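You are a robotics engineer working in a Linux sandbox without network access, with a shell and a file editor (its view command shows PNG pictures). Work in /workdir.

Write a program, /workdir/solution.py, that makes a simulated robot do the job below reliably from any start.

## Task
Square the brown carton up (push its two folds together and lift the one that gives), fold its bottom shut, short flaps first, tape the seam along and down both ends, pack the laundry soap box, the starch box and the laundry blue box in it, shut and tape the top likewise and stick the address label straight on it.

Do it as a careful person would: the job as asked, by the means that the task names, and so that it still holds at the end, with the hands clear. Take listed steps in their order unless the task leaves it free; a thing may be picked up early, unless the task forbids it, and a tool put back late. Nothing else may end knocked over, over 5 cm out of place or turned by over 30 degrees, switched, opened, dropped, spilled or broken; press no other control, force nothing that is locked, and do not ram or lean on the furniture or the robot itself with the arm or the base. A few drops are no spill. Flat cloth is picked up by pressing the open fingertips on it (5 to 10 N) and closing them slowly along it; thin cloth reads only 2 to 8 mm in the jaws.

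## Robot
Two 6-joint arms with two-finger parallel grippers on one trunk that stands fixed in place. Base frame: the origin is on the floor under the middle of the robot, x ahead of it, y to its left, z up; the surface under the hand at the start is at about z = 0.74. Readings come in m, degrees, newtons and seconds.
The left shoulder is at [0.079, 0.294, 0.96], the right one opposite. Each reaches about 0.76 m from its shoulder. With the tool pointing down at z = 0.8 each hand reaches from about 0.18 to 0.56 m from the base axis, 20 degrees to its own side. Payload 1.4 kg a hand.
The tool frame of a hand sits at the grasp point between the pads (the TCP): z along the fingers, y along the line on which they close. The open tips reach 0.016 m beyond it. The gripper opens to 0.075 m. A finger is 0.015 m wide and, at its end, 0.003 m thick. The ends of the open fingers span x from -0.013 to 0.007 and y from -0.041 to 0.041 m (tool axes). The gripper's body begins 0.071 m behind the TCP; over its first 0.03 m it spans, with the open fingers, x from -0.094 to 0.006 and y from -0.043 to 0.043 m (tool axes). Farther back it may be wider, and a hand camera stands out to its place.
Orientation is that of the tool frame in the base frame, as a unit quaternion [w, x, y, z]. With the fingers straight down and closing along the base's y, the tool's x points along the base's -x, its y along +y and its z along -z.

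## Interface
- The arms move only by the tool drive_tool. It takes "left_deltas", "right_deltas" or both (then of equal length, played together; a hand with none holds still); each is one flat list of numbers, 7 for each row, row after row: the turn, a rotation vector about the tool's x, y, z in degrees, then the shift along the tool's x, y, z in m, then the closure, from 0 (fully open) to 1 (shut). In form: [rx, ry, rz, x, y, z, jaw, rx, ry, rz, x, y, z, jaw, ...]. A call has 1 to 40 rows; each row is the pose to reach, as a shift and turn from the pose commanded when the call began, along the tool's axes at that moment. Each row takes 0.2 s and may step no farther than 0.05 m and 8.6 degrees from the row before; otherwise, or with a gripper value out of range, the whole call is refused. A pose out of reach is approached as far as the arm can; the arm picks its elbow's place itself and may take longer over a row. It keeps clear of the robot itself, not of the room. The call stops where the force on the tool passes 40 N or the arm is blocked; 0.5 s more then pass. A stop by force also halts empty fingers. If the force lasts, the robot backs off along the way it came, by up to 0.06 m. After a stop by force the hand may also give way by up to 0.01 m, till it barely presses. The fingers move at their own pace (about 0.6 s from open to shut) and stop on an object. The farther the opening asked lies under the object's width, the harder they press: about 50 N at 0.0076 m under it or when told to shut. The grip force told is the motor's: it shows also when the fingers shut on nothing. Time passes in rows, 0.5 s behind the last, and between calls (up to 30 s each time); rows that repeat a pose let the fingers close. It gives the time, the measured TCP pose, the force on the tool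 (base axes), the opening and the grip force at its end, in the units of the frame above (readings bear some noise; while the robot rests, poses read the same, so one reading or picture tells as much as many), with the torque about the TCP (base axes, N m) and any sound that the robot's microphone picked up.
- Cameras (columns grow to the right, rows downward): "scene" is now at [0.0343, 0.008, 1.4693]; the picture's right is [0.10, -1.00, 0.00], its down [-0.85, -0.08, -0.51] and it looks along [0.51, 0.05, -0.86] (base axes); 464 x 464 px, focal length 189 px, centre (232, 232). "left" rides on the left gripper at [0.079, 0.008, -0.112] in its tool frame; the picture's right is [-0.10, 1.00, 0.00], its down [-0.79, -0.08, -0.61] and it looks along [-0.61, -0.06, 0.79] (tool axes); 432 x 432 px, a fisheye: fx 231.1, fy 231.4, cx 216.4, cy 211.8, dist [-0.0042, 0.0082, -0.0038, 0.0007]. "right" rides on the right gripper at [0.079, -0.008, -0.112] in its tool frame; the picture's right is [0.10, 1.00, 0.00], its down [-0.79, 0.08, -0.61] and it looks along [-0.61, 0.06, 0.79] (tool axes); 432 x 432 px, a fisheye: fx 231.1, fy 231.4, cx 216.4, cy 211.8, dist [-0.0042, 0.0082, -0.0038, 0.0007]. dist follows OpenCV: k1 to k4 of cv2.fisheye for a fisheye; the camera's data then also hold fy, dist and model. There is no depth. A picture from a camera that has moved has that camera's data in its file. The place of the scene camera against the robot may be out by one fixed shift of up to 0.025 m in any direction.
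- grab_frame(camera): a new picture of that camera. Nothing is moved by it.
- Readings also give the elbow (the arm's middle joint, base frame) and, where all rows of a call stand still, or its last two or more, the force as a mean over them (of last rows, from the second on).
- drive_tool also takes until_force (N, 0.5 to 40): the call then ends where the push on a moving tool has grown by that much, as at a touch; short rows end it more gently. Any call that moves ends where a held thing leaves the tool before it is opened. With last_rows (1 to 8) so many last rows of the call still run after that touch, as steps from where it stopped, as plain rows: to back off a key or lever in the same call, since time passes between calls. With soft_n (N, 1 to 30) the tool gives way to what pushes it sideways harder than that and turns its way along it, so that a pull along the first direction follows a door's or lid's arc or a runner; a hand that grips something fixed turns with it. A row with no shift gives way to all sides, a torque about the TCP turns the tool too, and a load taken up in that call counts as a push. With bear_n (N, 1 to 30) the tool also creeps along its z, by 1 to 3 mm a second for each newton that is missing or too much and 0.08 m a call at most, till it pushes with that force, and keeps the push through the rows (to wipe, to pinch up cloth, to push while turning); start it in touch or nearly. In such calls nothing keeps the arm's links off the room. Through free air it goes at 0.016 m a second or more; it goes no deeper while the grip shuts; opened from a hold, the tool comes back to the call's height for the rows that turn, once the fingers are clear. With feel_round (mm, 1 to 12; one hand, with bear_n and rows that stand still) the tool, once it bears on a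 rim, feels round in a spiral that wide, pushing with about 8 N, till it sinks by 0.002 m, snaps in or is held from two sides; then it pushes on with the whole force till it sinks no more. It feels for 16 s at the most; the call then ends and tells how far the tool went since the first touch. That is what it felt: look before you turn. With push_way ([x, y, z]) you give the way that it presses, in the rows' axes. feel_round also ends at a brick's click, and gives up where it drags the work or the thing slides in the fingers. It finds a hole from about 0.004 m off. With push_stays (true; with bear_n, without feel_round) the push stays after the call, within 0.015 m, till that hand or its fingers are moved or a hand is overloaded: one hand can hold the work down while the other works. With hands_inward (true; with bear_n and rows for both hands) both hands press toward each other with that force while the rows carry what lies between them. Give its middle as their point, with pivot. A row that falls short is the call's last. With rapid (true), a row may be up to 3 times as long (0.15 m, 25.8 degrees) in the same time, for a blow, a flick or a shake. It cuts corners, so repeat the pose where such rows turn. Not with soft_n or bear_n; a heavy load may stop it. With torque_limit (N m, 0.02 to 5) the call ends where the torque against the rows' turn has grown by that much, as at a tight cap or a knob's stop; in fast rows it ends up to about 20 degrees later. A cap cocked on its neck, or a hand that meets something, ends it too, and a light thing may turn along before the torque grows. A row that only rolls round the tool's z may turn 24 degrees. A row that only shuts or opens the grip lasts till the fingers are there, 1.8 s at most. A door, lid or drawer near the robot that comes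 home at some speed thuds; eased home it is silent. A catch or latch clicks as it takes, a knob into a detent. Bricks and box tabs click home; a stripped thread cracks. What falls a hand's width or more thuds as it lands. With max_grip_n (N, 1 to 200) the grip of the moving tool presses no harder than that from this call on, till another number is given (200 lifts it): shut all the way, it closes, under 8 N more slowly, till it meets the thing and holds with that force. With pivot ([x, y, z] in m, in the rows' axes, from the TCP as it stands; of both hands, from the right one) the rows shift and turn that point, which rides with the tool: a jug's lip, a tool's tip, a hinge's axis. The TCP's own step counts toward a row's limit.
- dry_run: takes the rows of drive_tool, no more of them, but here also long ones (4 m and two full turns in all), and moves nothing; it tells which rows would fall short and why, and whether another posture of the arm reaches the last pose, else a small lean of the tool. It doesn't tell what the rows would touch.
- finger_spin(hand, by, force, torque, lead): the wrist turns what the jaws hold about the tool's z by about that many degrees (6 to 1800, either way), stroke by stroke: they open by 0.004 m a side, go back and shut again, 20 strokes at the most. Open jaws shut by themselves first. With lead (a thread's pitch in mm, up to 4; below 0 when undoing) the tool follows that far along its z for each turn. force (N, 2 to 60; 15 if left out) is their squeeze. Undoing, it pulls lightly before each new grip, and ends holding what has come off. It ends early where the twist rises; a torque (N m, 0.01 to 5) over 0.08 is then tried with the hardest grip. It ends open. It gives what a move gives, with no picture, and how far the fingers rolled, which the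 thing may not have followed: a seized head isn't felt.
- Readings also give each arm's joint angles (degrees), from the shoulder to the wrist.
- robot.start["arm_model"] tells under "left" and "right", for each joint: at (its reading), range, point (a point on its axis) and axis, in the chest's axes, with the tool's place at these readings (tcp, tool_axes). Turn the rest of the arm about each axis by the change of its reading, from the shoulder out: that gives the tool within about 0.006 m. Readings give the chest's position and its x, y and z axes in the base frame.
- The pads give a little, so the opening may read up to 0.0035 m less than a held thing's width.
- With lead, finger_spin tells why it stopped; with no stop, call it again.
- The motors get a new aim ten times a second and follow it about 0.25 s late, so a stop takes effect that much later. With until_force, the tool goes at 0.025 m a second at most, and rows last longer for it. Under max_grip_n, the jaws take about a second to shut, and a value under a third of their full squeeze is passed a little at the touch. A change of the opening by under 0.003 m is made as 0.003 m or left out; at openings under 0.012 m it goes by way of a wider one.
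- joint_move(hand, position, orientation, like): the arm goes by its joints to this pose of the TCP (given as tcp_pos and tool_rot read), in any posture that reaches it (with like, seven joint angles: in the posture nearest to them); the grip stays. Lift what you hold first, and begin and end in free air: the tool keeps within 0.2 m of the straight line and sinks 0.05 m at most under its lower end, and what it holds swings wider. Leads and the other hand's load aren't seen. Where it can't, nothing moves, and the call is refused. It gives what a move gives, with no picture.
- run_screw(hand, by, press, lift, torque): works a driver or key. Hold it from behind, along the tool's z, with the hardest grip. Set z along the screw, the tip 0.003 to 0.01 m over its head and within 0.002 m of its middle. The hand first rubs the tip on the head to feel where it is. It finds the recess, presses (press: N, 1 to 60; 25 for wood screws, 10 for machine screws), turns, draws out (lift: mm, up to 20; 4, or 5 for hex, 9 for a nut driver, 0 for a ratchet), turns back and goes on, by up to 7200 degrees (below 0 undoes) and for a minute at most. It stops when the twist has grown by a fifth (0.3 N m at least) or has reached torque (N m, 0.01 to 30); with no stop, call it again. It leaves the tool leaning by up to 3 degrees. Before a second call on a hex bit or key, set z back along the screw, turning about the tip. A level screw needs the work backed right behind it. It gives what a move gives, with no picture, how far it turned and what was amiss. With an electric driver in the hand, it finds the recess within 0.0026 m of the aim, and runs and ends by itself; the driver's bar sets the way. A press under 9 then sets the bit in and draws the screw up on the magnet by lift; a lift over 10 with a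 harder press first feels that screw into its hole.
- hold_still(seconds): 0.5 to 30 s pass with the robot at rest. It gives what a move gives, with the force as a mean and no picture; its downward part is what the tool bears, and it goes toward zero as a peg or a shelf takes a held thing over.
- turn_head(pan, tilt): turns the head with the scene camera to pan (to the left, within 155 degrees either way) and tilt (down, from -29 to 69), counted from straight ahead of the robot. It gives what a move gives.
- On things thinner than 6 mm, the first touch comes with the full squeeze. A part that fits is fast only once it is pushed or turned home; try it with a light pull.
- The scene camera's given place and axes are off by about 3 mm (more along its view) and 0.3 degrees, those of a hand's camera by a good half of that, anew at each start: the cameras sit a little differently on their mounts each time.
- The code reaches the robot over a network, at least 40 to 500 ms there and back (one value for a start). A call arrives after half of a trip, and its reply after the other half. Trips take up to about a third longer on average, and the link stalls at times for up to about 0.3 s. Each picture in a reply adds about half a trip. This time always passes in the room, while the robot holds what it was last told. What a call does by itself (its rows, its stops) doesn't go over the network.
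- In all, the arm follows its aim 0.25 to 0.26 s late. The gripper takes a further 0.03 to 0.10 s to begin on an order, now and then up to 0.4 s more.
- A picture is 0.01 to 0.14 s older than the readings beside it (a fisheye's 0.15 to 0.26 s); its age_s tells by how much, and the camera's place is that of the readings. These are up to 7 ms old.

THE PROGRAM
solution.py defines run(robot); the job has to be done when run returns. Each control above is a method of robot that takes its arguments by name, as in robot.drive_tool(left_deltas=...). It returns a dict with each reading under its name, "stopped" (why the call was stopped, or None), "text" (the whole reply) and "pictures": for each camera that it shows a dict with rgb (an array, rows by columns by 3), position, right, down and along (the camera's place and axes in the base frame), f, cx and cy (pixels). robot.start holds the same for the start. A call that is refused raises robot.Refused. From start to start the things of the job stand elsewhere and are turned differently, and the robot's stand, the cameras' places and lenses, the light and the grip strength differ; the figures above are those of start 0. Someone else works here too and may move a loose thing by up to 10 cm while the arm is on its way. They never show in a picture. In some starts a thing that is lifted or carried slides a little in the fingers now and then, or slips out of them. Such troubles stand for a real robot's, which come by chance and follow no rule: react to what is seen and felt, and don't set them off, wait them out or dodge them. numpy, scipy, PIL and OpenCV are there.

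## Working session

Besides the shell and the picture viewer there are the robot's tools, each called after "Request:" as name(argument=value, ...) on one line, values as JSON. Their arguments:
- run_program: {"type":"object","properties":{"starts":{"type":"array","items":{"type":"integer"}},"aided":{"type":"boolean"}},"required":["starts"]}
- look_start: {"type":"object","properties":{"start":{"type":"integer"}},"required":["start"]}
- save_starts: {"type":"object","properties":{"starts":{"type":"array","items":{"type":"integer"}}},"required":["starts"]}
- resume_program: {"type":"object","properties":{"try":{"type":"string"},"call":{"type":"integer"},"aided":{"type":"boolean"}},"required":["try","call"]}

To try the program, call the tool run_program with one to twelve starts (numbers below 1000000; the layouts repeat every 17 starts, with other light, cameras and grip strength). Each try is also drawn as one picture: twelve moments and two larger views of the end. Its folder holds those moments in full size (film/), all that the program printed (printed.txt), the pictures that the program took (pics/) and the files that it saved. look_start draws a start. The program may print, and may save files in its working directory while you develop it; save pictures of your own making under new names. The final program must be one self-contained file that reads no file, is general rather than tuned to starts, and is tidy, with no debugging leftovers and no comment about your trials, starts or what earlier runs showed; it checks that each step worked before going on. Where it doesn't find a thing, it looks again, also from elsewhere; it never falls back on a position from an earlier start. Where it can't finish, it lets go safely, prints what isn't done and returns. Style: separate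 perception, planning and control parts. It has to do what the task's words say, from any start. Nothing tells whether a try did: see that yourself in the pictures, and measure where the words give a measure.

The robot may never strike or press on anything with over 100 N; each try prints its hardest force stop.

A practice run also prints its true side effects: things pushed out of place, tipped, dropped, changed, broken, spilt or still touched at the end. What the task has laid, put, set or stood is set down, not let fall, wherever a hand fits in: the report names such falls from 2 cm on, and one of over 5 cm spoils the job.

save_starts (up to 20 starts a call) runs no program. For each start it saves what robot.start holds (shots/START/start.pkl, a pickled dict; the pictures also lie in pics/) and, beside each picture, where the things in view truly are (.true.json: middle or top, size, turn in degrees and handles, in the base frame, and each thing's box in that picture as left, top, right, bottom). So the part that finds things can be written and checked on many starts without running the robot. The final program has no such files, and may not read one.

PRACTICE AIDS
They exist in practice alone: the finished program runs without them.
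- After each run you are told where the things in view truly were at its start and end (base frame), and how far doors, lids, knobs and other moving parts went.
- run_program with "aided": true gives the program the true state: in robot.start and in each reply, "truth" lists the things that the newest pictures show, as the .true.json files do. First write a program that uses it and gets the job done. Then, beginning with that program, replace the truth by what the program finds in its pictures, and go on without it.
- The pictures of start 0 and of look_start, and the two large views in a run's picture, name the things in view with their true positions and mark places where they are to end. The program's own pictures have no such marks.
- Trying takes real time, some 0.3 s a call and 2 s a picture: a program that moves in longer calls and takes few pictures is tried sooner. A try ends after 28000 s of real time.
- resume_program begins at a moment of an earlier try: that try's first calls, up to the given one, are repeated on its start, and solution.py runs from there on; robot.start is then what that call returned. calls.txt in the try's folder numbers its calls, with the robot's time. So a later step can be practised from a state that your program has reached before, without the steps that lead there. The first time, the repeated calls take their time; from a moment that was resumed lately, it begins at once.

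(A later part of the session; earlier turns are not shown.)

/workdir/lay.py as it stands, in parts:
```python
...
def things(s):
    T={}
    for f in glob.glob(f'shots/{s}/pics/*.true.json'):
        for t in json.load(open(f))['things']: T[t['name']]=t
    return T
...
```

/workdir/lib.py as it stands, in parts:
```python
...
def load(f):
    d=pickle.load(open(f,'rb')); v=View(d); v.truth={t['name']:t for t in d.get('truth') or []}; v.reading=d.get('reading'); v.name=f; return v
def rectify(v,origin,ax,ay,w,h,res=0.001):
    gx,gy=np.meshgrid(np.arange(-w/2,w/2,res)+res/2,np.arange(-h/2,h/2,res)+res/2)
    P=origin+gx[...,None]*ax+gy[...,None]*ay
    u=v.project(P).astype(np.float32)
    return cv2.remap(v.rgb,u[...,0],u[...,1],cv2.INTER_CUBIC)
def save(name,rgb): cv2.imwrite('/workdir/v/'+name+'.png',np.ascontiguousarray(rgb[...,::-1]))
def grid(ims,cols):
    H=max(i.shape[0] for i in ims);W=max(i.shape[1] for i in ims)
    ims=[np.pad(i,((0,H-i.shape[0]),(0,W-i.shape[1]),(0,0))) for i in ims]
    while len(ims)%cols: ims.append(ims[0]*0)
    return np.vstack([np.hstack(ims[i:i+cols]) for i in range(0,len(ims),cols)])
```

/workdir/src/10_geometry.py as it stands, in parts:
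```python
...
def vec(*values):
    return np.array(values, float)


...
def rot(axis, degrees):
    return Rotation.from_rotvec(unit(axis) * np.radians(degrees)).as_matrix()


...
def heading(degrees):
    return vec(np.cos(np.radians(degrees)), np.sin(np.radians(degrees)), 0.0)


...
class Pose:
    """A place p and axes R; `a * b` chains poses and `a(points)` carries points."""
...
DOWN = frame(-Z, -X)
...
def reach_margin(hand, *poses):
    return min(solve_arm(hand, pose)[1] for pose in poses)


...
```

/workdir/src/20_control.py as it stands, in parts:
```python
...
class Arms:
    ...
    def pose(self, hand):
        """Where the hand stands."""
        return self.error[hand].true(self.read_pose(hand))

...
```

```bash
cd /workdir && cat src/20_control.py src/30_planning.py src/dev.py exp/common.py mk.sh lg.sh sc.sh
```

```text
# ============================================================================
# Control
# ============================================================================

ROW_TIME, MAX_ROWS = 0.2, 40
FULL_OPENING = 0.075
OPEN, SHUT = 0.0, 1.0


class StepFailed(Exception):
    pass


def jaw_for(opening):
    return float(np.clip(1 - opening / FULL_OPENING, 0, 1))


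class Arms:
    """Moves the hands through poses of the base frame and keeps the newest readings."""

    def __init__(self, robot):
        self.robot = robot
        self.reading = robot.start
        self.error = {hand: ArmError(hand) for hand in HANDS}
        self.aim = {hand: self.read_pose(hand) for hand in HANDS}
        self.jaw = {hand: SHUT if self.reading[hand + "_grip_force"] > 5 else jaw_for(self.opening(hand)) for hand in HANDS}

    def read_pose(self, hand):
        return Pose.from_quaternion(self.reading[hand + "_tcp_pos"], self.reading[hand + "_tool_rot"])

    def pose(self, hand):
        """Where the hand stands."""
        return self.error[hand].true(self.read_pose(hand))

    def goal(self, hand):
        """Where the hand was last sent."""
        return self.error[hand].true(self.aim[hand])

    def rest(self, hand):
        """In free air: counts further moves from where the hand has come to rest."""
        self.aim[hand] = self.read_pose(hand)

    def force(self, hand):
        return np.array(self.reading[hand + "_force"])

    def opening(self, hand):
        return self.reading[hand + "_opening"]

    def joints(self, hand):
        return np.delete(self.reading[hand + "_joint angles"], 2)

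    def play(self, rows, **options):
        """Plays rows {hand: [(pose, jaw), ...]}; returns why it was stopped, or None."""
        count = len(next(iter(rows.values())))
        for first in range(0, count, MAX_ROWS):
            deltas = {}
            for hand, steps in rows.items():
                back = self.aim[hand].inv()
                flat = []
                for pose, jaw in steps[first:first + MAX_ROWS]:
                    step = back * pose
                    flat += [*rotvec(step.R), *step.p, jaw]
                deltas[hand + "_deltas"] = [round(float(v), 5) for v in flat]
            self.reading = self.robot.drive_tool(**deltas, **options)
            stopped = self.reading["stopped"] or ("out of reach" if "out of reach" in self.reading["text"] else None)
            for hand, steps in rows.items():
                self.aim[hand], self.jaw[hand] = steps[first:first + MAX_ROWS][-1]
                if stopped or "bear_n" in options or "soft_n" in options:
                    self.aim[hand] = self.read_pose(hand)
            if stopped:
                return stopped
        return None

    def follow(self, paths, speed=0.15, spin=40.0, **options):
        """Moves hands together along {hand: [pose or (pose, jaw), ...]}, in straight pieces."""
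        rows = {hand: [] for hand in paths}
        at = {hand: (self.aim[hand], self.jaw[hand]) for hand in paths}
        for stops in zip(*paths.values()):
            goals = {hand: stop if isinstance(stop, tuple) else (stop, at[hand][1]) for hand, stop in zip(paths, stops)}
            goals = {hand: (self.error[hand].read(pose), jaw) for hand, (pose, jaw) in goals.items()}
            gaps = np.array([at[hand][0].gap(goals[hand][0]) for hand in paths]).max(axis=0)
            count = max(1, int(np.ceil(max(gaps[0] / speed, gaps[1] / spin) / ROW_TIME - 1e-6)))
            for hand in paths:
                (a, jaw_a), (b, jaw_b) = at[hand], goals[hand]
                rows[hand] += [(a.toward(b, t), jaw_a + t * (jaw_b - jaw_a)) for t in np.arange(1, count + 1) / count]
            at = goals
        return self.play(rows, **options)

    def move(self, hand, *stops, **options):
        return self.follow({hand: list(stops)}, **options)

    def shift(self, hand, d, **options):
        return self.move(hand, self.goal(hand).shifted(d), **options)

    def grip(self, hand, jaw, **options):
        return self.play({hand: [(self.aim[hand], jaw)]}, **options)

    def balls(self, hand):
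        return arm_balls(hand, solve_arm(hand, self.pose(hand))[0], hand_balls(self.opening(hand)))

    def travel(self, hand, pose, blocks, jaw=None, load=None, speed=0.22):
        """Takes a hand to a pose through free air, clear of the blocks and of the other arm."""
        jaw = self.jaw[hand] if jaw is None else jaw
        on_tool = np.vstack([hand_balls(self.opening(hand)), hand_balls(FULL_OPENING * (1 - jaw)) if load is None else load])
        other = self.balls(HANDS[hand == "left"])
        (start, _), (goal, margin) = solve_arm(hand, self.goal(hand)), solve_arm(hand, pose)
        way = margin > 0 and find_way(start, goal, lambda joints: clearance(arm_balls(hand, joints, on_tool), blocks, other))
        if not way:
            raise StepFailed(f"the {hand} hand finds no clear way")
        postures = np.vstack([joint_line(a, b, 2.0)[1:] for a, b in zip(way, way[1:])])
        poses = [self.goal(hand)] + [arm_links(hand, joints)[1] for joints in postures]
        steps = np.array([a.gap(b) for a, b in zip(poses, poses[1:])])
        elapsed = np.r_[0, np.cumsum(np.maximum(steps[:, 0] / speed, steps[:, 1] / 38.0))]
        progress = np.linspace(0, 1, 2 + int(elapsed[-1] / ROW_TIME))[1:]
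        places = np.interp(progress * elapsed[-1], elapsed, np.arange(len(poses)))
        rows = [poses[min(int(at), len(poses) - 2)].toward(poses[min(int(at) + 1, len(poses) - 1)], at - min(int(at), len(poses) - 2)) for at in places]
        rows = [(self.error[hand].read(row), self.jaw[hand] + t * (jaw - self.jaw[hand])) for row, t in zip(rows, progress)]
        return self.play({hand: rows})

    def wait(self, seconds):
        self.reading = self.robot.hold_still(seconds=seconds)

    def look(self, camera):
        return View(self.robot.grab_frame(camera=camera)["pictures"][camera])


# ============================================================================
# Planning
# ============================================================================

def hand_balls(opening):
    """Balls (x, y, z, radius in tool axes) that cover a hand; those of the fingertips come first."""
    balls = []
    for t in np.linspace(0, 1, 7):
        thickness = 0.003 + 0.021 * t
        for x in np.linspace(0.007 - thickness / 2, -0.013 - 0.075 * t + thickness / 2, 2 + int(3.5 * t)):
            balls += [(x, side * (opening + thickness) / 2, 0.0145 - 0.078 * t, thickness / 2 + 0.001) for side in (-1, 1)]
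    balls += [(x, y, -0.083, 0.014) for x in np.linspace(-0.082, -0.006, 4) for y in np.linspace(-0.032, 0.032, 4)]
    balls += [(-0.044, 0, z, 0.033) for z in np.linspace(-0.11, -0.19, 4)]
    balls += [(x, 0, -0.12, 0.010) for x in (0.0, 0.02, 0.04, 0.06)] + [(0.086, 0, -0.121, 0.024)]
    return np.array(balls)


def carried(pose, balls):
    return np.column_stack([pose(balls[:, :3]), balls[:, 3]])


def arm_balls(hand, joints, on_tool):
    """Balls that cover an arm, with the balls `on_tool` riding on its tool."""
    (shoulder, elbow, knuckle, wrist), tool = arm_links(hand, joints)
    motor = wrist + 0.06 * np.cross(unit(wrist - knuckle), np.cross(Z, heading(-SIDE[hand] * joints[0])))
    links = [np.linspace([*(shoulder + elbow) / 2, 0.045], [*elbow, 0.05], 3), np.linspace([*elbow, 0.04], [*knuckle, 0.04], 7),
             [[*motor, 0.04], [*(motor + knuckle) / 2, 0.035]]]
    return np.vstack([carried(tool, on_tool), *links])


def clearance(balls, blocks=(), others=None):
    """Least gap between the balls and the blocks or other balls."""
    gaps = [np.min(block.distance(balls[:, :3]) - balls[:, 3]) for block in blocks]
    if others is not None:
        gaps.append(np.min(cdist(balls[:, :3], others[:, :3]) - balls[:, 3:] - others[:, 3]))
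    return float(min(gaps, default=1.0))


def joint_line(a, b, step=4.0):
    return np.linspace(a, b, 2 + int(np.abs(b - a).max() / step))


def find_way(start, goal, gap_at, wanted=0.03):
    """Joint postures from start to goal that keep `wanted` clear, or as clear as the ends are."""
    ends = [(start, gap_at(start)), (goal, gap_at(goal))]

    def clear(a, b):
        line = joint_line(a, b)
        for joints in line[np.argsort(np.abs(np.linspace(-1, 1, len(line))))]:
            needed = min([wanted] + [gap - 0.003 + 0.001 * np.abs(joints - end).max() for end, gap in ends])
            if gap_at(joints) < needed:
                return False
        return True

    if clear(start, goal):
        return [start, goal]
    random = np.random.default_rng(0)
    trees = [[[start]], [[goal]]]
    for attempt in range(400):
        own, other = trees[attempt % 2], trees[1 - attempt % 2]
        branch = own[random.integers(len(own))]
        toward = (other[0][0] - branch[-1]) * random.uniform(0, 0.6)
        via = branch[-1] + toward + random.normal(vec(0, -10, -8, 0, 0, 0), min(8 + attempt / 6, 30))
        via = np.clip(via, JOINT_LOW + 5, JOINT_HIGH - 5)
        if not clear(branch[-1], via):
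            continue
        own.append(branch + [via])
        nearest = min(other, key=lambda way: np.abs(way[-1] - via).max())
        for rest in (other[0], nearest):
            if clear(via, rest[-1]):
                way = own[-1] + rest[::-1]
                return way[::-1] if attempt % 2 else way
    return None


# ---- development only ----
import pickle, time, os, sys, io, base64, zlib
np.set_printoptions(precision=4, suppress=True, linewidth=200)
class _P(pickle.Pickler):
    def persistent_id(self, o):
        if isinstance(o, Spy): return '@robot'
        if isinstance(o, type) and globals().get(o.__name__) is o and o.__module__ == Pose.__module__: return o.__name__
def freeze(o):
    b = io.BytesIO(); _P(b, 2).dump(o); return zlib.compress(b.getvalue())
def thaw(b, robot=None):
    u = pickle.Unpickler(io.BytesIO(zlib.decompress(b))); u.persistent_load = lambda n: robot if n == '@robot' else globals()[n]
    return u.load()
class Spy:
    def __init__(self, robot):
        self.r = robot; self.start = robot.start; self.Refused = robot.Refused; self.n = BASE_CALL; self.arms = None; self.keep = {}
        self.truth = {}; self.note(robot.start); self.f = open('log.txt', 'w'); self.last = robot.start
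        os.makedirs('k', exist_ok=True); os.makedirs('s', exist_ok=True)
    def note(self, rep):
        for t in rep.get('truth', []) or []: self.truth[t['name']] = t
    def attach(self):
        A = self.arms = Arms(self)
        if SAVED: A.aim, A.jaw, self.keep = thaw(base64.b64decode(SAVED), self)
        return A
    def dump(self):
        if self.arms: open(f's/{self.n}', 'wb').write(freeze((self.arms.aim, self.arms.jaw, self.keep)))
    def __getattr__(self, name):
        def call(**kw):
            self.dump()
            self.n += 1
            rep = getattr(self.r, name)(**kw)
            self.note(rep)
            opts = {k: (len(v) // 7 if k.endswith('deltas') else v) for k, v in kw.items()}
            line = f"{self.n} {name} {opts} t={rep.get('time_s')} stop={rep.get('stopped')}"
            for h in HANDS:
                if h + '_tcp_pos' in rep and (h + '_deltas' in kw or kw.get('hand') == h or name == 'hold_still'):
                    line += f"\n     {h[0].upper()} p={rep[h+'_tcp_pos']} F={rep[h+'_force']} o={rep[h+'_opening']}"
            known = ('time_s', 'left_', 'right_', 'chest', 'head pan', 'left joints allow', 'right joints allow', 'taken')
            extra = [l for l in rep.get('text', '').split('\n') if not l.startswith(known)]
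            if extra: line += '\n     !! ' + ' | '.join(extra)
            self.f.write(line + '\n'); self.f.flush()
            if name == 'grab_frame':
                c = kw['camera']
                pic = dict(rep['pictures'][c]); pic['truth'] = rep.get('truth'); pic['reading'] = {k: v for k, v in self.last.items() if k not in ('pictures', 'truth', 'text')}
                pickle.dump(pic, open(f'k/{self.n:03d}_{c}.pkl', 'wb'))
                cv2.imwrite(f'k/{self.n:03d}_{c}.png', np.asarray(pic['rgb'])[..., ::-1])
            elif 'time_s' in rep: self.last = rep
            return rep
        return call
    def say(self, *a):
        s = ' '.join(str(x) for x in a); self.f.write('# ' + s + '\n'); self.f.flush()
    def angles(self):
        return ' '.join(f"{''.join(w[0] for w in n.split()[2:])}={t['now']:.0f}" for n, t in sorted(self.truth.items()) if 'now' in t)
    def fine(self):
        return ' '.join(f"{''.join(w[0] for w in n.split()[2:])}={t['now']:.1f}" for n, t in sorted(self.truth.items()) if 'now' in t)
    def where(self, name='brown carton'):
        t = self.truth.get(name, {}); return f"{t.get('centre')} yaw={t.get('yaw')} tilt={t.get('tilt')}"
def run(robot):
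    S = Spy(robot); A = S.attach()
    try: main(S, A, S.keep)
    finally: S.dump()
def cal0(A):
    A.error['left'].values=vec(0.0154, 0.0009, 0.0015, 0.8532, 0.297, -0.2147, 0.1644, -0.3613, 0.1609, 2.7239, 0.0795, -1.0374, -0.0002, -0.0006, 0.0009, 0.0169, -0.1254, 0.1074)
    A.error['right'].values=vec(-0.0036, 0.0001, 0.0029, 0.3732, 0.0603, -0.8316, -0.6367, 0.028, 0.1129, -0.7261, -1.6167, 3.1362, -0.0014, 0.0019, 0.0027, 0.2626, 0.1264, 0.1504)
def tube(S):
    T=S.truth; l,r=vec(*T['brown carton left wall']['centre']),vec(*T['brown carton right wall']['centre'])
    return (l+r)/2, unit(l-r), vec(*T['brown carton back wall']['axis'])
def hold(h,c,u,phi,a,cam,d=0.104):
    f=unit(np.cross(u,Z)); s=SIDE[h]
    dd=np.cos(np.radians(phi))*f-np.sin(np.radians(phi))*Z
    z=np.cos(np.radians(a))*dd-s*np.sin(np.radians(a))*u
    R=frame(z,-cam*s*u)
    return Pose(c+s*(d+0.007)*u-0.016*z,R)
def turn(S,A,c0,u,h0,h1,c1=None,F=7,off=0*Z,par=None,opening=0.055):
    par=par or {'left':(58,-1,35),'right':(45,1,10)}
    c1=vec(*(c0 if c1 is None else c1)[:2],0.74+h1); jaw=jaw_for(opening)
    H=lambda h,c,phi,out=0: hold(h,c,u,phi+par[h][2],*par[h][:2],d=0.104+out)
    P=lambda h,c,phi: pressing(h,H(h,c,phi),-SIDE[h]*F*u)
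    path=[]
    for t in np.linspace(0,1,10):
        a=np.radians(90*t); c=c0+(c1-c0)*t; c[2]=0.74+h0*np.cos(a)+h1*np.sin(a)+0.02
        path.append((c+rot(u,90*t)@off,90*t))
    path.append((c1+rot(u,90)@off,90))
    S.say('margins',[[int(reach_margin(h,P(h,*s))) for s in path] for h in HANDS])
    for h in HANDS: A.travel(h,H(h,c0+off,0,0.025),room(S)+[Block(Pose(c0,frame(Z,u)),(0.21,2*h1,2*h0))],jaw); A.rest(h)
    for h in HANDS: A.look(h)
    A.follow({h:[H(h,c0+off,0),P(h,c0+off,0)] for h in HANDS},speed=0.04); S.say(S.angles(),tube(S))
    A.look('scene')
    A.follow({h:[P(h,*s) for s in path[:-1]] for h in HANDS},speed=0.08,spin=25); A.look('scene'); S.say(S.angles(),tube(S))
    A.follow({h:[P(h,*path[-1])] for h in HANDS},speed=0.04,spin=25); S.say(S.angles(),tube(S))
    A.follow({h:[H(h,*path[-1]),H(h,*path[-1],0.025),H(h,path[-1][0]+0.04*Z,70,0.05)] for h in HANDS},speed=0.08); A.look('scene'); S.say(S.angles(),tube(S))
def room(S,skip=()):
    B=[Block(Pose((0.6,0,0.64)),(0.7,2,0.2)),Block(Pose((0,0,1.0)),(0.14,0.2,1.2)),Block(Pose((0.72,-0.18,0.87)),(0.16,0.44,0.27))]
    for n,t in S.truth.items():
        if 'size' in t and 'centre' in t and 'carton' not in n and 'leaflet' not in n and n not in skip: B.append(Block(Pose(t['centre'],rot(Z,t['yaw'])),t['size']))
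    return B
def pinch_turn(S,A,h,hinge,u,h1,c1,b0=25,b1=-10):
    f=unit(np.cross(u,Z)); edge=vec(*c1[:2],0.74)-0.074*f
    def plan(cam,skew):
        def H(at,phi,back=0):
            d=np.cos(np.radians(phi))*f-np.sin(np.radians(phi))*Z
            R=frame(d,cam*u); R=rot(R[:,1],skew)@R
            return Pose(at-0.042*d-back*R[:,2],R)
        roll=lambda psi: edge+rot(u,psi)@(-(h1+0.048)*f+0.146*Z)
        return [H(hinge,b0,0.05),H(hinge,b0),H((hinge+roll(50))/2+0.025*Z,25+b0*0.8),H(roll(50)+0.012*Z,50+b0*0.5)]+[H(roll(p),p+b) for p,b in ((55,8),(65,2),(75,b1/2),(83,b1),(90,b1))]
    path=max((plan(c,k) for c in (1,-1) for k in (-30,-15,0,15,30)),key=lambda p:reach_margin(h,*p))
    S.say('margins',[int(reach_margin(h,p)) for p in path])
    A.travel(h,path[0],room(S)+[Block(Pose(hinge+0.048*f-0.072*Z,frame(Z,u)),(0.25,0.24,0.15))],jaw_for(0.06)); A.rest(h); A.look(h)
    A.move(h,path[1],speed=0.08); A.grip(h,SHUT); S.say(S.angles()); A.look('scene')
    A.move(h,*path[2:4],speed=0.1,spin=30); A.look('scene'); S.say(S.angles(),tube(S))
    A.move(h,*path[4:],speed=0.08); A.look('scene'); S.say(S.angles(),tube(S))
    A.grip(h,jaw_for(0.05)); A.move(h,A.goal(h)*Pose(-0.05*Z)); A.look('scene'); S.say(S.angles(),tube(S))
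def short_pose(h,c,u,ang,rho=0.05,off=0):
    s=SIDE[h]; a=np.radians(ang); n=s*u*np.cos(a)+Z*np.sin(a)
    tip=c+s*0.102*u+rho*(-s*u*np.sin(a)+Z*np.cos(a))+(0.002+off)*n
    tilt=np.radians(np.interp(ang,[0,60,135],[42,35,25]))
    R=frame(-s*u*np.sin(tilt)-Z*np.cos(tilt),s*u)
    corner=vec(np.interp(ang,[60,100],[-0.013,0.007]) if ang<100 else 0.007,0,0.016)
    return Pose(tip-R@corner,R)
ROLLER=vec(0.141,-0.050,0); 
GRIP=Pose((-0.08,-0.0245,0),frame(-Z,-heading(3)))
def gun_pose(centre,lean,travel=Y):
    # lean: handle leaning toward the travel, degrees
    R=rot(np.cross(Z,travel),lean)@np.column_stack([-Z,-travel,np.cross(Z,travel)])
    return Pose(centre-R@ROLLER,R)*GRIP
def take_gun(S,A,K):
    t=S.truth['blue tape gun']; G=K['gun']=Pose(t['centre'],rot(Z,t['yaw']))*GRIP
    A.travel('right',G.shifted(0.07*Z),room(S),OPEN); A.rest('right'); A.move('right',G,speed=0.06); A.grip('right',SHUT); A.wait(0.5)
    A.shift('right',0.15*Z,speed=0.08); A.wait(0.5); A.look('right'); S.say(S.truth['blue tape gun'])
GUN_BALLS=np.array([[*GRIP.inv()(vec(x,y,0)),r] for x,y,r in ((0.141,-0.05,0.03),(0.09,-0.03,0.035),(0.033,0.009,0.062),(-0.05,-0.025,0.02),(-0.14,-0.028,0.02))])
#!/bin/bash
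# mk.sh exp.py [run call]: library + dev layer + experiment
cd /workdir
{ cat $(ls src/[0-8]*.py | sort); echo; echo "BASE_CALL=${3:-0}"
if [ -n "$2" ] && [ -f runs/$2/s/$3 ]; then echo "SAVED='$(base64 -w0 runs/$2/s/$3)'"; else echo "SAVED=None"; [ -n "$2" ] && echo "no saved state" >&2; fi
cat src/dev.py exp/common.py "$1"; } > solution.py; python3 -m py_compile solution.py
#!/bin/bash
# lg.sh [run] : compact log of newest run
R=${1:-$(ls -d /workdir/runs/* | tail -1)}; echo $R
grep -v "grab_frame\|!! stopped" $R/log.txt | sed -e "s/'position.*} t=/} t=/; s/_deltas//g; s/drive_tool //; s/stop=None//; s/the force on the tool changed.*/touch/; s/['{}]//g; s/, / /g" | awk '/^     /{sub(/^ +/," "); printf "%s",$0; next}{printf "\n%s",$0}END{print ""}' | cut -c1-${W:-260}
tail -n 12 $R/printed.txt | cut -c1-300
#!/bin/bash
# sc.sh [cols] : montage of the newest run's scene pictures
cd /workdir; R=$(ls -d runs/* | tail -1); python3 mont.py v/a.png ${1:-4} ${2:-1.5} $(for f in $R/k/*scene.png; do echo $f@${C:-140,80,400,330}; done)
```

View /workdir/start0/pics/000_scene.png

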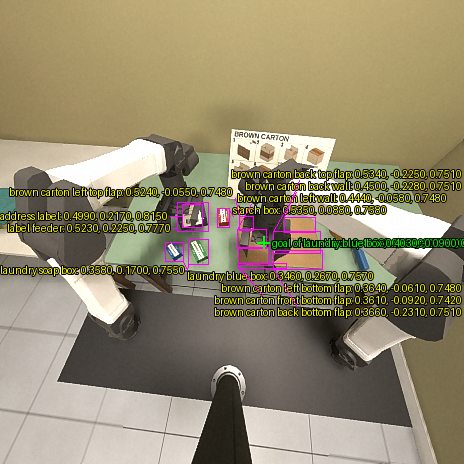

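```bash
cd /workdir && ls runs runs/019_start0 runs/019_start0/k runs/006_start0/k v && cat lib.py mont.py lay.py && cat shots/0/pics/000_scene.true.json | head -c 6000
```

```text
runs:
002_start12
003_start12
004_start12
005_start0
006_start0
006_start12
006_start9
007_start0
008_start0
009_start0
010_start0
011_start0
012_start0
013_start0
014_start0
015_start0
016_start0
017_start0
018_start0
019_start0

runs/006_start0/k:
003_scene.pkl
003_scene.png
006_left.pkl
006_left.png
009_left.pkl
009_left.png
012_left.pkl
012_left.png
015_left.pkl
015_left.png
018_left.pkl
018_left.png
021_left.pkl
021_left.png
024_left.pkl
024_left.png
027_left.pkl
027_left.png
030_left.pkl
030_left.png
033_left.pkl
033_left.png
036_left.pkl
036_left.png
039_left.pkl
039_left.png
042_left.pkl
042_left.png
045_left.pkl
045_left.png
048_left.pkl
048_left.png
051_left.pkl
051_left.png
054_left.pkl
054_left.png
057_left.pkl
057_left.png
060_left.pkl
060_left.png
063_left.pkl
063_left.png
066_left.pkl
066_left.png
069_left.pkl
069_left.png
073_right.pkl
073_right.png
076_right.pkl
076_right.png
079_right.pkl
079_right.png
082_right.pkl
082_right.png
085_right.pkl
085_right.png
088_right.pkl
088_right.png
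091_right.pkl
091_right.png
094_right.pkl
094_right.png
097_right.pkl
097_right.png
100_right.pkl
100_right.png
103_right.pkl
103_right.png
106_right.pkl
106_right.png
109_right.pkl
109_right.png
112_right.pkl
112_right.png
115_right.pkl
115_right.png
118_right.pkl
118_right.png
121_right.pkl
121_right.png
124_right.pkl
124_right.png
128_right.pkl
128_right.png
131_right.pkl
131_right.png
134_right.pkl
134_right.png
137_right.pkl
137_right.png
141_scene.pkl
141_scene.png
144_scene.pkl
144_scene.png
147_scene.pkl
147_scene.png
150_scene.pkl
150_scene.png

runs/019_start0:
calls.txt
film
film.png
k
log.txt
pics
printed.txt
s
solution.py

runs/019_start0/k:
002_right.pkl
002_right.png
003_scene.pkl
003_scene.png
010_right.pkl
010_right.png

v:
a.png
b.png
c.png
import glob,pickle
for f in sorted(glob.glob('/workdir/src/[0-8]*.py')): exec(open(f).read())
np.set_printoptions(precision=4,suppress=True,linewidth=200)
def load(f):
    d=pickle.load(open(f,'rb')); v=View(d); v.truth={t['name']:t for t in d.get('truth') or []}; v.reading=d.get('reading'); v.name=f; return v
def rectify(v,origin,ax,ay,w,h,res=0.001):
    gx,gy=np.meshgrid(np.arange(-w/2,w/2,res)+res/2,np.arange(-h/2,h/2,res)+res/2)
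    P=origin+gx[...,None]*ax+gy[...,None]*ay
    u=v.project(P).astype(np.float32)
    return cv2.remap(v.rgb,u[...,0],u[...,1],cv2.INTER_CUBIC)
def save(name,rgb): cv2.imwrite('/workdir/v/'+name+'.png',np.ascontiguousarray(rgb[...,::-1]))
def grid(ims,cols):
    H=max(i.shape[0] for i in ims);W=max(i.shape[1] for i in ims)
    ims=[np.pad(i,((0,H-i.shape[0]),(0,W-i.shape[1]),(0,0))) for i in ims]
    while len(ims)%cols: ims.append(ims[0]*0)
    return np.vstack([np.hstack(ims[i:i+cols]) for i in range(0,len(ims),cols)])
import sys,cv2,numpy as np,os
# mont.py out cols scale files...
out,cols,s=sys.argv[1],int(sys.argv[2]),float(sys.argv[3]); ims=[]
for f in sys.argv[4:]:
    crop=None
    if '@' in f: f,c=f.split('@'); crop=list(map(int,c.split(',')))
    im=cv2.imread(f)
    if crop: im=im[crop[1]:crop[3],crop[0]:crop[2]]
    im=cv2.resize(im,None,fx=s,fy=s,interpolation=cv2.INTER_CUBIC if s>=1 else cv2.INTER_AREA)
    cv2.putText(im,os.path.basename(f)[:-4],(4,14),0,0.45,(0,255,255),1); ims.append(im)
H=max(i.shape[0] for i in ims);W=max(i.shape[1] for i in ims)
ims=[np.pad(i,((0,H-i.shape[0]),(0,W-i.shape[1]),(0,0))) for i in ims]
while len(ims)%cols: ims.append(ims[0]*0)
cv2.imwrite(out,np.vstack([np.hstack(ims[i:i+cols]) for i in range(0,len(ims),cols)]))
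from lib import *
import json
def things(s):
    T={}
    for f in glob.glob(f'shots/{s}/pics/*.true.json'):
        for t in json.load(open(f))['things']: T[t['name']]=t
    return T
if __name__=='__main__':
    ims=[]
    for s in range(17):
        v=View(pickle.load(open(f'shots/{s}/start.pkl','rb'))['pictures']['scene'])
        im=rectify(v,vec(0.5,-0.1,0.74),-Y,-X,1.2,0.72,0.003).copy()
        px=lambda p:(int((0.5-p[1])/0.003),int((0.86-p[0])/0.003))
        T=things(s)
        for n,t in T.items():
            if 'size' not in t or 'centre' not in t: continue
            c=vec(*t['centre']); R=rot(Z,t['yaw']); a,b=t['size'][0]/2,t['size'][1]/2; lo=-a
            if n=='brown carton': a,lo,b=0.24,-0.1,0.119
            P=[c+R@vec(x,y,0) for x,y in ((lo,-b),(a,-b),(a,b),(lo,b))]
            cv2.polylines(im,[np.array([px(p) for p in P])],True,(255,0,0) if 'carton' in n else (255,255,0),1)
        cv2.drawMarker(im,px((0.4,-0.15)),(0,0,255),0,10); cv2.putText(im,str(s),(4,16),0,0.6,(255,255,255),2); ims.append(im)
    save('a',grid(ims,4))
{"time_s": 0.0, "things": [{"name": "brown carton", "centre": [0.445, -0.088, 0.742], "size": [0.2, 0.096, 0.004], "yaw": -88.0, "tilt": 0, "foot_top_z": [0.74, 0.743]}, {"name": "laundry soap box", "centre": [0.358, 0.17, 0.755], "size": [0.085, 0.048, 0.03], "yaw": -145.0, "tilt": 0, "foot_top_z": [0.74, 0.77], "box": [188, 239, 208, 264]}, {"name": "brown carton inside", "top": [0.403, -0.09, 0.813], "size": [0.188, 0.128], "yaw": -88.0}, {"name": "starch box", "centre": [0.535, 0.088, 0.758], "size": [0.075, 0.046, 0.036], "yaw": -168.0, "tilt": 0, "foot_top_z": [0.74, 0.776], "box": [217, 208, 229, 227]}, {"name": "laundry blue box", "centre": [0.346, 0.267, 0.757], "size": [0.06, 0.042, 0.034], "yaw": 44.0, "tilt": 0, "foot_top_z":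 [0.74, 0.774], "box": [165, 242, 183, 261]}, {"name": "address label", "centre": [0.499, 0.217, 0.815], "size": [0.076, 0.114, 0.0], "yaw": -71.0, "tilt": 0, "foot_top_z": [0.814, 0.816], "box": [182, 204, 202, 227]}, {"name": "brown carton left bottom flap", "centre": [0.364, -0.061, 0.748], "handles": [[0.337, -0.085, 0.749]], "moves": "turns", "axis": [0.04, -1.0, 0.03], "pivot": [0.4, -0.06, 0.748], "now": 0.0, "shut_open": [90.0, 0.0], "box": [238, 247, 268, 265]}, {"name": "label feeder", "centre": [0.523, 0.225, 0.777], "size": [0.12, 0.118, 0.075], "yaw": -71.0, "tilt": 0, "foot_top_z": [0.74, 0.815], "box": [177, 202, 208, 231]}, {"name": "brown carton front bottom flap", "centre": [0.361, -0.092, 0.742], "handles": [[0.333, -0.06, 0.742]], "moves": "turns", "axis": [-0.04, 1.0, 0.0], "pivot": [0.397, -0.09, 0.742], "now": 0.0, "shut_open": [90.0, 0.0], "box": [238, 263, 286, 268]}, {"name": "brown carton left wall", "centre": [0.444, -0.058, 0.748], "moves": "turns", "axis": [-1.0, -0.04, 0.0], "pivot": [0.446, -0.128, 0.749], "now": 2.0, "shut_open": [90.0, 0.0], "box": [237, 229, 266, 248]}, {"name": "brown carton back bottom flap", "centre": [0.366, -0.231, 0.751], "handles": [[0.34, -0.265, 0.751]], "moves": "turns", "axis": [0.04, -1.0, 0.0], "pivot": [0.402, -0.23, 0.751], "now": 0.0, "shut_open": [90.0, 0.0], "box": [273, 250, 322, 269]}, {"name": "brown carton back wall", "centre": [0.45, -0.228, 0.751], "moves": "turns", "axis": [-1.0, -0.04, 0.0], "pivot": [0.454, -0.328, 0.749], "now": 178.0, "shut_open": [90.0, 0.0], "box": [273, 231, 320, 253]}, {"name": "brown carton left top flap", "centre": [0.524, -0.055, 0.748], "handles": [[0.551, -0.054, 0.748]], "moves": "turns", "axis": [-0.04, 1.0, -0.03], "pivot": [0.488, -0.057, 0.748], "now": 0.0, "shut_open":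 [90.0, 0.0], "box": [239, 216, 253, 230]}, {"name": "brown carton front top flap", "centre": [0.529, -0.085, 0.742], "handles": [[0.556, -0.084, 0.742]], "moves": "turns", "axis": [0.04, -1.0, 0.0], "pivot": [0.493, -0.087, 0.742], "now": 0.0, "shut_open": [90.0, 0.0]}, {"name": "brown carton back top flap", "centre": [0.534, -0.225, 0.751], "handles": [[0.561, -0.224, 0.751]], "moves": "turns", "axis": [-0.04, 1.0, 0.0], "pivot": [0.498, -0.227, 0.751], "now": 0.0, "shut_open": [90.0, 0.0], "box": [284, 217, 315, 232]}]}
```

```bash
cd /workdir && cat > t7.py <<'E'
from lib import *
ims=[]
for f in sorted(glob.glob('runs/006_start0/k/*right.pkl')+glob.glob('runs/019_start0/k/002*right.pkl')):
    v=load(f); t=v.truth.get('blue tape gun')
    if t: 
        d=np.linalg.norm(v.pose.p-vec(*t['centre'])); print(f,v.pose.p,d,t)
E
python3 t7.py | cut -c1-330
```

```text
runs/006_start0/k/073_right.pkl [ 0.3251 -0.1886  1.0314] 0.4069696917462037 {'name': 'blue tape gun', 'centre': [0.489, -0.453, 0.769], 'size': [0.307, 0.125, 0.058], 'yaw': 5.0, 'tilt': 0, 'foot_top_z': [0.74, 0.798], 'handles': [[0.397, -0.478, 0.769]]}
runs/006_start0/k/076_right.pkl [ 0.2818 -0.1844  1.0668] 0.45140075321160017 {'name': 'blue tape gun', 'centre': [0.489, -0.453, 0.769], 'size': [0.307, 0.125, 0.058], 'yaw': 5.0, 'tilt': 0, 'foot_top_z': [0.74, 0.798], 'handles': [[0.397, -0.478, 0.769]]}
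runs/006_start0/k/082_right.pkl [ 0.2024 -0.2264  1.0386] 0.4540608769757641 {'name': 'blue tape gun', 'centre': [0.489, -0.453, 0.769], 'size': [0.307, 0.125, 0.058], 'yaw': 5.0, 'tilt': 0, 'foot_top_z': [0.74, 0.798], 'handles': [[0.397, -0.478, 0.769]]}
runs/006_start0/k/085_right.pkl [ 0.2426 -0.1255  1.0274] 0.48449950464370967 {'name': 'blue tape gun', 'centre': [0.489, -0.453, 0.769], 'size': [0.307, 0.125, 0.058], 'yaw': 5.0, 'tilt': 0, 'foot_top_z': [0.74, 0.798], 'handles': [[0.397, -0.478, 0.769]]}
runs/006_start0/k/088_right.pkl [ 0.2458 -0.4707  1.0736] 0.390180330103915 {'name': 'blue tape gun', 'centre': [0.489, -0.453, 0.769], 'size': [0.307, 0.125, 0.058], 'yaw': 5.0, 'tilt': 0, 'foot_top_z': [0.74, 0.798], 'handles': [[0.397, -0.478, 0.769]]}
runs/006_start0/k/091_right.pkl [ 0.2158 -0.3145  0.9649] 0.3635894662940608 {'name': 'blue tape gun', 'centre': [0.489, -0.453, 0.769], 'size': [0.307, 0.125, 0.058], 'yaw': 5.0, 'tilt': 0, 'foot_top_z': [0.74, 0.798], 'handles': [[0.397, -0.478, 0.769]]}
runs/006_start0/k/094_right.pkl [ 0.2138 -0.3881  0.9969] 0.36316037779471483 {'name': 'blue tape gun', 'centre': [0.489, -0.453, 0.769], 'size': [0.307, 0.125, 0.058], 'yaw': 5.0, 'tilt': 0, 'foot_top_z': [0.74, 0.798], 'handles': [[0.397, -0.478, 0.769]]}
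runs/006_start0/k/097_right.pkl [ 0.2386 -0.1895  1.036 ] 0.45102262692685385 {'name': 'blue tape gun', 'centre': [0.489, -0.453, 0.769], 'size': [0.307, 0.125, 0.058], 'yaw': 5.0, 'tilt': 0, 'foot_top_z': [0.74, 0.798], 'handles': [[0.397, -0.478, 0.769]]}
runs/006_start0/k/106_right.pkl [ 0.3672 -0.1857  1.0538] 0.40914003715109576 {'name': 'blue tape gun', 'centre': [0.489, -0.453, 0.769], 'size': [0.307, 0.125, 0.058], 'yaw': 5.0, 'tilt': 0, 'foot_top_z': [0.74, 0.798], 'handles': [[0.397, -0.478, 0.769]]}
runs/006_start0/k/109_right.pkl [ 0.2622 -0.1619  1.102 ] 0.49705779342044326 {'name': 'blue tape gun', 'centre': [0.489, -0.453, 0.769], 'size': [0.307, 0.125, 0.058], 'yaw': 5.0, 'tilt': 0, 'foot_top_z': [0.74, 0.798], 'handles': [[0.397, -0.478, 0.769]]}
runs/006_start0/k/115_right.pkl [ 0.1938 -0.2654  0.9687] 0.40276157959765724 {'name': 'blue tape gun', 'centre': [0.489, -0.453, 0.769], 'size': [0.307, 0.125, 0.058], 'yaw': 5.0, 'tilt': 0, 'foot_top_z': [0.74, 0.798], 'handles': [[0.397, -0.478, 0.769]]}
runs/006_start0/k/118_right.pkl [ 0.3343 -0.3559  1.1059] 0.3832259255321854 {'name': 'blue tape gun', 'centre': [0.489, -0.453, 0.769], 'size': [0.307, 0.125, 0.058], 'yaw': 5.0, 'tilt': 0, 'foot_top_z': [0.74, 0.798], 'handles': [[0.397, -0.478, 0.769]]}
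runs/006_start0/k/121_right.pkl [ 0.3201 -0.1284  1.0742] 0.4764865265671213 {'name': 'blue tape gun', 'centre': [0.489, -0.453, 0.769], 'size': [0.307, 0.125, 0.058], 'yaw': 5.0, 'tilt': 0, 'foot_top_z': [0.74, 0.798], 'handles': [[0.397, -0.478, 0.769]]}
runs/006_start0/k/124_right.pkl [ 0.4197 -0.4564  1.0846] 0.3231368286036118 {'name': 'blue tape gun', 'centre': [0.489, -0.453, 0.769], 'size': [0.307, 0.125, 0.058], 'yaw': 5.0, 'tilt': 0, 'foot_top_z': [0.74, 0.798], 'handles': [[0.397, -0.478, 0.769]]}
runs/006_start0/k/128_right.pkl [ 0.2632 -0.4336  1.0685] 0.3755825475178526 {'name': 'blue tape gun', 'centre': [0.489, -0.453, 0.769], 'size': [0.307, 0.125, 0.058], 'yaw': 5.0, 'tilt': 0, 'foot_top_z': [0.74, 0.798], 'handles': [[0.397, -0.478, 0.769]]}
runs/006_start0/k/131_right.pkl [ 0.2276 -0.3046  0.9544] 0.3531652304516966 {'name': 'blue tape gun', 'centre': [0.489, -0.453, 0.769], 'size': [0.307, 0.125, 0.058], 'yaw': 5.0, 'tilt': 0, 'foot_top_z': [0.74, 0.798], 'handles': [[0.397, -0.478, 0.769]]}
runs/006_start0/k/134_right.pkl [ 0.4248 -0.3189  1.099 ] 0.3619453688058461 {'name': 'blue tape gun', 'centre': [0.489, -0.453, 0.769], 'size': [0.307, 0.125, 0.058], 'yaw': 5.0, 'tilt': 0, 'foot_top_z': [0.74, 0.798], 'handles': [[0.397, -0.478, 0.769]]}
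runs/019_start0/k/002_right.pkl [ 0.2278 -0.5109  1.1178] 0.43958991116721496 {'name': 'blue tape gun', 'centre': [0.489, -0.453, 0.769], 'size': [0.307, 0.125, 0.058], 'yaw': 5.0, 'tilt': 0, 'foot_top_z': [0.74, 0.798], 'handles': [[0.397, -0.478, 0.769]]}
```

```bash
cd /workdir && cat exp/e14.py && cat runs/019_start0/printed.txt | tail -30 && ls pics start0 start0/pics
```

```text
def main(S,A,K):
    cal0(A)
    A.travel('right',Pose((0.3,-0.5,1.0),DOWN),room(S)); A.look('right'); A.look('scene')
    take_gun(S,A,K)
    c=vec(0.46,-0.30,0.7525+0.0125)
    for l in (-60,-30,0,30,60): S.say(l,[int(reach_margin('right',gun_pose(c+dy*Y,l))) for dy in (0,0.1,0.2)])
    z=unit(vec(0.3,-0.8,-0.5)); A.travel('left',Pose((0.36,0.02,0.86),frame(z,Z)),room(S))
    A.travel('right',gun_pose(c+0.04*Z,20),room(S,['blue tape gun']),load=GUN_BALLS); A.wait(1); A.look('scene'); A.look('left'); A.look('right'); S.say(S.truth['blue tape gun'], A.goal('right').p, A.pose('right').p,A.goal('right').gap(A.pose('right')))
    A.shift('right',-0.07*Z,until_force=5); A.wait(0.5); A.look('left'); S.say((A.pose('right')*GRIP.inv())(ROLLER))
    A.shift('right',-0.003*Z)
    for i in range(3): A.shift('right',0.03*Y,speed=0.04); A.wait(0.5); A.look('left'); S.say((A.pose('right')*GRIP.inv())(ROLLER),S.where())
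    A.look('scene')
Traceback (most recent call last):
  File "solution.py", line 575, in run
    try: main(S, A, S.keep)
         ~~~~^^^^^^^^^^^^^^
  File "solution.py", line 652, in main
    z=unit(vec(0.3,-0.8,-0.5)); A.travel('left',Pose((0.36,0.02,0.86),frame(z,Z)),room(S))
                                ~~~~~~~~^^^^^^^^^^^^^^^^^^^^^^^^^^^^^^^^^^^^^^^^^^^^^^^^^^
  File "solution.py", line 421, in travel
    raise StepFailed(f"the {hand} hand finds no clear way")
<run_path>.StepFailed: the left hand finds no clear way
pics:

start0:
pics

start0/pics:
000_left.json
000_left.png
000_right.json
000_right.png
000_scene.json
000_scene.png
```

```bash
cd /workdir && cat > t7.py <<'E'
from lib import *
ims=[]
for f in ['runs/006_start0/k/124_right.pkl','runs/006_start0/k/134_right.pkl','runs/006_start0/k/091_right.pkl']:
    v=load(f); t=v.truth.get('blue tape gun')
    R=rot(Z,t['yaw'])
    ims.append(rectify(v,vec(*t['centre']),-R[:,1],-R[:,0],0.24,0.40,0.0006))
save('a',grid(ims,3))
E
python3 t7.py
```

```text
(no output)
```

View /workdir/v/a.png

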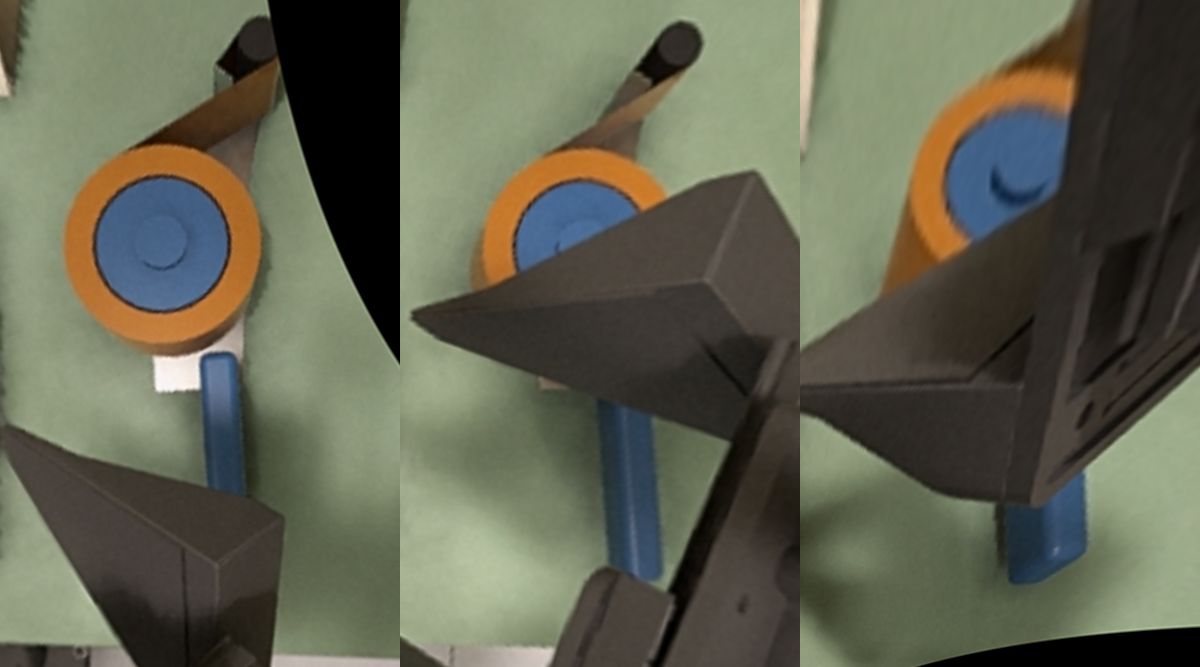

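```bash
cd /workdir && cat > t8.py <<'E'
from lib import *
from lay import things
ROLLER=vec(0.141,-0.050,0)
def grip(beta,xg=-0.06): return Pose((xg,-0.0235,0),rot(Z,3)@rot(Y,-beta)@DOWN)
def gun(centre,lean,travel):
    R=rot(np.cross(Z,travel),lean)@np.column_stack([-Z,-travel,np.cross(Z,travel)])
    return Pose(centre-R@ROLLER,R)
if __name__=='__main__':
  print(gun(0*Z,0,-X).R, np.linalg.det(gun(0*Z,0,-X).R))
  for beta in (0,15,30,45,55):
    m=[]
    for s in range(17):
        t=things(s).get('blue tape gun')
        if t: m.append(int(reach_margin('right',Pose(t['centre'],rot(Z,t['yaw']))*grip(beta))))
    print(beta,'pickup',m)
  for beta in (0,15,30,45,55):
   for top in (0.912,0.84):
    res=[]
    for psi in range(0,360,15):
      best=(-99,)
      for cx in (0.36,0.40,0.44,0.48):
        for cy in (-0.3,-0.2,-0.1,0.0):
            t=heading(psi); c=vec(cx,cy,top)
            P=[(c-0.117*t-0.04*Z,-10),(c-0.117*t+0.0125*Z,0),(c+0.0125*Z,20),(c+0.117*t+0.0125*Z,45),(c+0.117*t-0.05*Z,50),(c+0.117*t-0.05*Z,10)]
            best=max(best,(int(reach_margin('right',*[gun(p,l,t)*grip(beta) for p,l in P])),cx,cy))
      if best[0]>-5: res.append((psi,*best))
    print(beta,top,res)
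E
python3 t8.py
```

```text
[[ 0.  1.  0.]
 [ 0.  0. -1.]
 [-1.  0.  0.]] 1.0
0 pickup [39, 43, 37, 43, 34, 56, 28, 43]
15 pickup [60, 60, 54, 60, 55, 44, 48, 60]
30 pickup [60, 58, 64, 58, 67, 31, 65, 58]
45 pickup [47, 47, 50, 47, 55, 20, 53, 47]
55 pickup [40, 41, 41, 41, 48, 14, 44, 41]
0 0.912 []
0 0.84 []
15 0.912 [(150, -1, 0.4, -0.3)]
15 0.84 []
30 0.912 []
30 0.84 []
45 0.912 []
45 0.84 []
55 0.912 []
55 0.84 []
```

```bash
cd /workdir && cat > t9.py <<'E'
from t8 import *
def rng(p,t,G,h='right'):
    ok=[l for l in range(-90,100,5) if reach_margin(h,gun(p,l,t)*G)>4]
    return f'{min(ok)}..{max(ok)}' if ok else '-'
for top in (0.912,0.84):
  for beta in (0,20,45):
    for psi in (120,135,150,165,180,210,240,270,300,330,0):
        t=heading(psi); G=grip(beta,-0.05); out=[]
        for c in (vec(0.36,-0.2,top),vec(0.42,-0.2,top),vec(0.40,-0.05,top)):
            out.append(' '.join('%8s'%rng(p,t,G) for p in (c-0.117*t-0.04*Z,c-0.117*t+0.0125*Z,c+0.117*t+0.0125*Z,c+0.117*t-0.05*Z)))
        if any('..' in o for o in out): print(top,beta,'%3d'%psi,' | '.join(out))
E
python3 t9.py
```

```text
0.912 0 120        - -80..-70   65..75        - | -85..-70  -90..75   65..80        - |        -  -70..80   65..95   65..95
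0.912 0 135 -90..-70 -90..-70        -        - | -90..-70  -90..75        -        - | -85..-70  -90..80   65..90        -
0.912 0 150 -90..-70  -90..75        -        - | -90..-70  -90..80        -        - | -90..-70  -90..80   65..75        -
0.912 0 165        -        -        -        - |        -        -        -        - |  -90..65  -90..85 -75..-70        -
0.912 0 180        -        -   90..95   70..95 |        -        -        -   75..95 |   65..75   65..90 -90..-70        -
0.912 20 120        -        -   80..85   80..80 |   65..65   65..75  -80..85   75..75 |  -85..75  -90..85  -75..95   80..90
0.912 20 135        -   60..60   80..80        - |   60..65   60..75  -85..80 -85..-85 |  -90..70  -90..80  -80..90   75..80
0.912 20 150  -35..55   35..65        - -80..-80 |   45..70   45..80        -        - |   60..70   60..80  -85..85   70..70
0.912 20 165  -10..70   -5..75  -20..95  -45..95 |   -5..75    0..80  -30..50  -40..40 |   55..70   55..80        -        -
0.912 20 180   15..70   25..70   90..95   70..95 |   20..75   25..75   90..95   70..95 |   15..75   15..85        -        -
0.912 20 210        -        -        -        - |        -        -        -        - |   40..65   45..65        -   85..95
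0.912 45 120        -   80..80        -        - |   75..75   75..80        -        - |   85..85   85..85 -85..-85        -
0.912 45 135        -   70..70        - -70..-70 |   65..65   65..75        -        - |   75..80   75..85        -        -
0.912 45 150  -10..55   -5..65        -  -50..75 |   -5..65    0..70        -        - |   70..75   70..80        -        -
0.912 45 165    0..60    5..70    0..20  -25..95 |    5..70   10..75   -5..95  -20..95 |   55..75   55..80   85..85        -
0.912 45 180   10..65   15..75        -    5..15 |   15..75   20..80   25..95    0..95 |    5..75   10..80        - -30..-20
0.912 45 210   30..75   45..70        -        - |   40..80   45..75        -        - |   25..80   30..85   35..95   10..95
0.912 45   0        -        -        - -80..-40 |        -        - -85..-50 -85..-35 |        -        -        -        -
0.84 0 120        -        -        -        - |        - -75..-70        -        - |        -        -   65..95        -
0.84 0 135        - -85..-70        -        - | -90..-70 -90..-70        -        - |        - -80..-70        -        -
0.84 0 150 -90..-70 -90..-70        -        - | -90..-70 -90..-70        -        - | -90..-70 -90..-70        -        -
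0.84 0 165        -        -        -        - |        -        -        -        - | -90..-70 -90..-70        -        -
0.84 0 180        -        -   65..95   40..95 |        -        -   75..95   55..95 |        -   65..65        -        -
0.84 0 210        -        -        -        - |        -        -        -        - |        -        -        -   80..95
0.84 20 120        -        -   80..80        - |        -        -   75..75        - | -80..-80  -85..70   80..90   80..85
0.84 20 135        -        -        -        - |        -   60..65        -        - | -90..-85  -90..65   75..80   75..75
0.84 20 150  -40..50  -35..55 -80..-80 -85..-80 |   45..55   45..65        -        - |        -   60..65   70..70        -
0.84 20 165  -20..60  -10..70  -45..95  -60..95 |  -10..65   -5..70  -45..40  -50..25 |   55..60   55..65        -        -
0.84 20 180    5..70   10..70   65..95  -25..95 |   10..75   15..75   15..95  -15..95 |   15..65   15..70        -        -
0.84 20 210        -        -        -        - |        -        -        -        - |   30..65   35..65   80..95   15..95
0.84 45 120        -        -        - -90..-90 |        -   75..75        -        - |        -   85..85        -        -
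0.84 45 135 -35..-35        - -75..-70  -80..75 |        -   65..65        -        - |   75..75   75..80        -        -
0.84 45 150  -20..45  -15..55  -50..80  -60..85 |  -15..60  -10..60        - -55..-50 |        -   70..75        -        -
0.84 45 165  -10..50   -5..60  -30..95  -45..95 |   -5..65    0..65  -25..95  -35..95 |   55..65   55..70        -        -
0.84 45 180    0..60    5..65    0..20  -25..65 |    5..70   10..75   -5..95  -20..95 |    0..65    5..70 -30..-20 -40..-20
0.84 45 210   20..80   30..80        -        - |   25..80   35..80        -        - |   15..75   20..80    5..95   -5..95
0.84 45 240        -        -        -        - |        -        -        -        - |   45..70   55..65        -        -
0.84 45   0 -70..-65        - -85..-35 -85..-25 | -85..-45        - -85..-35 -90..-25 |        -        -        -        -
```

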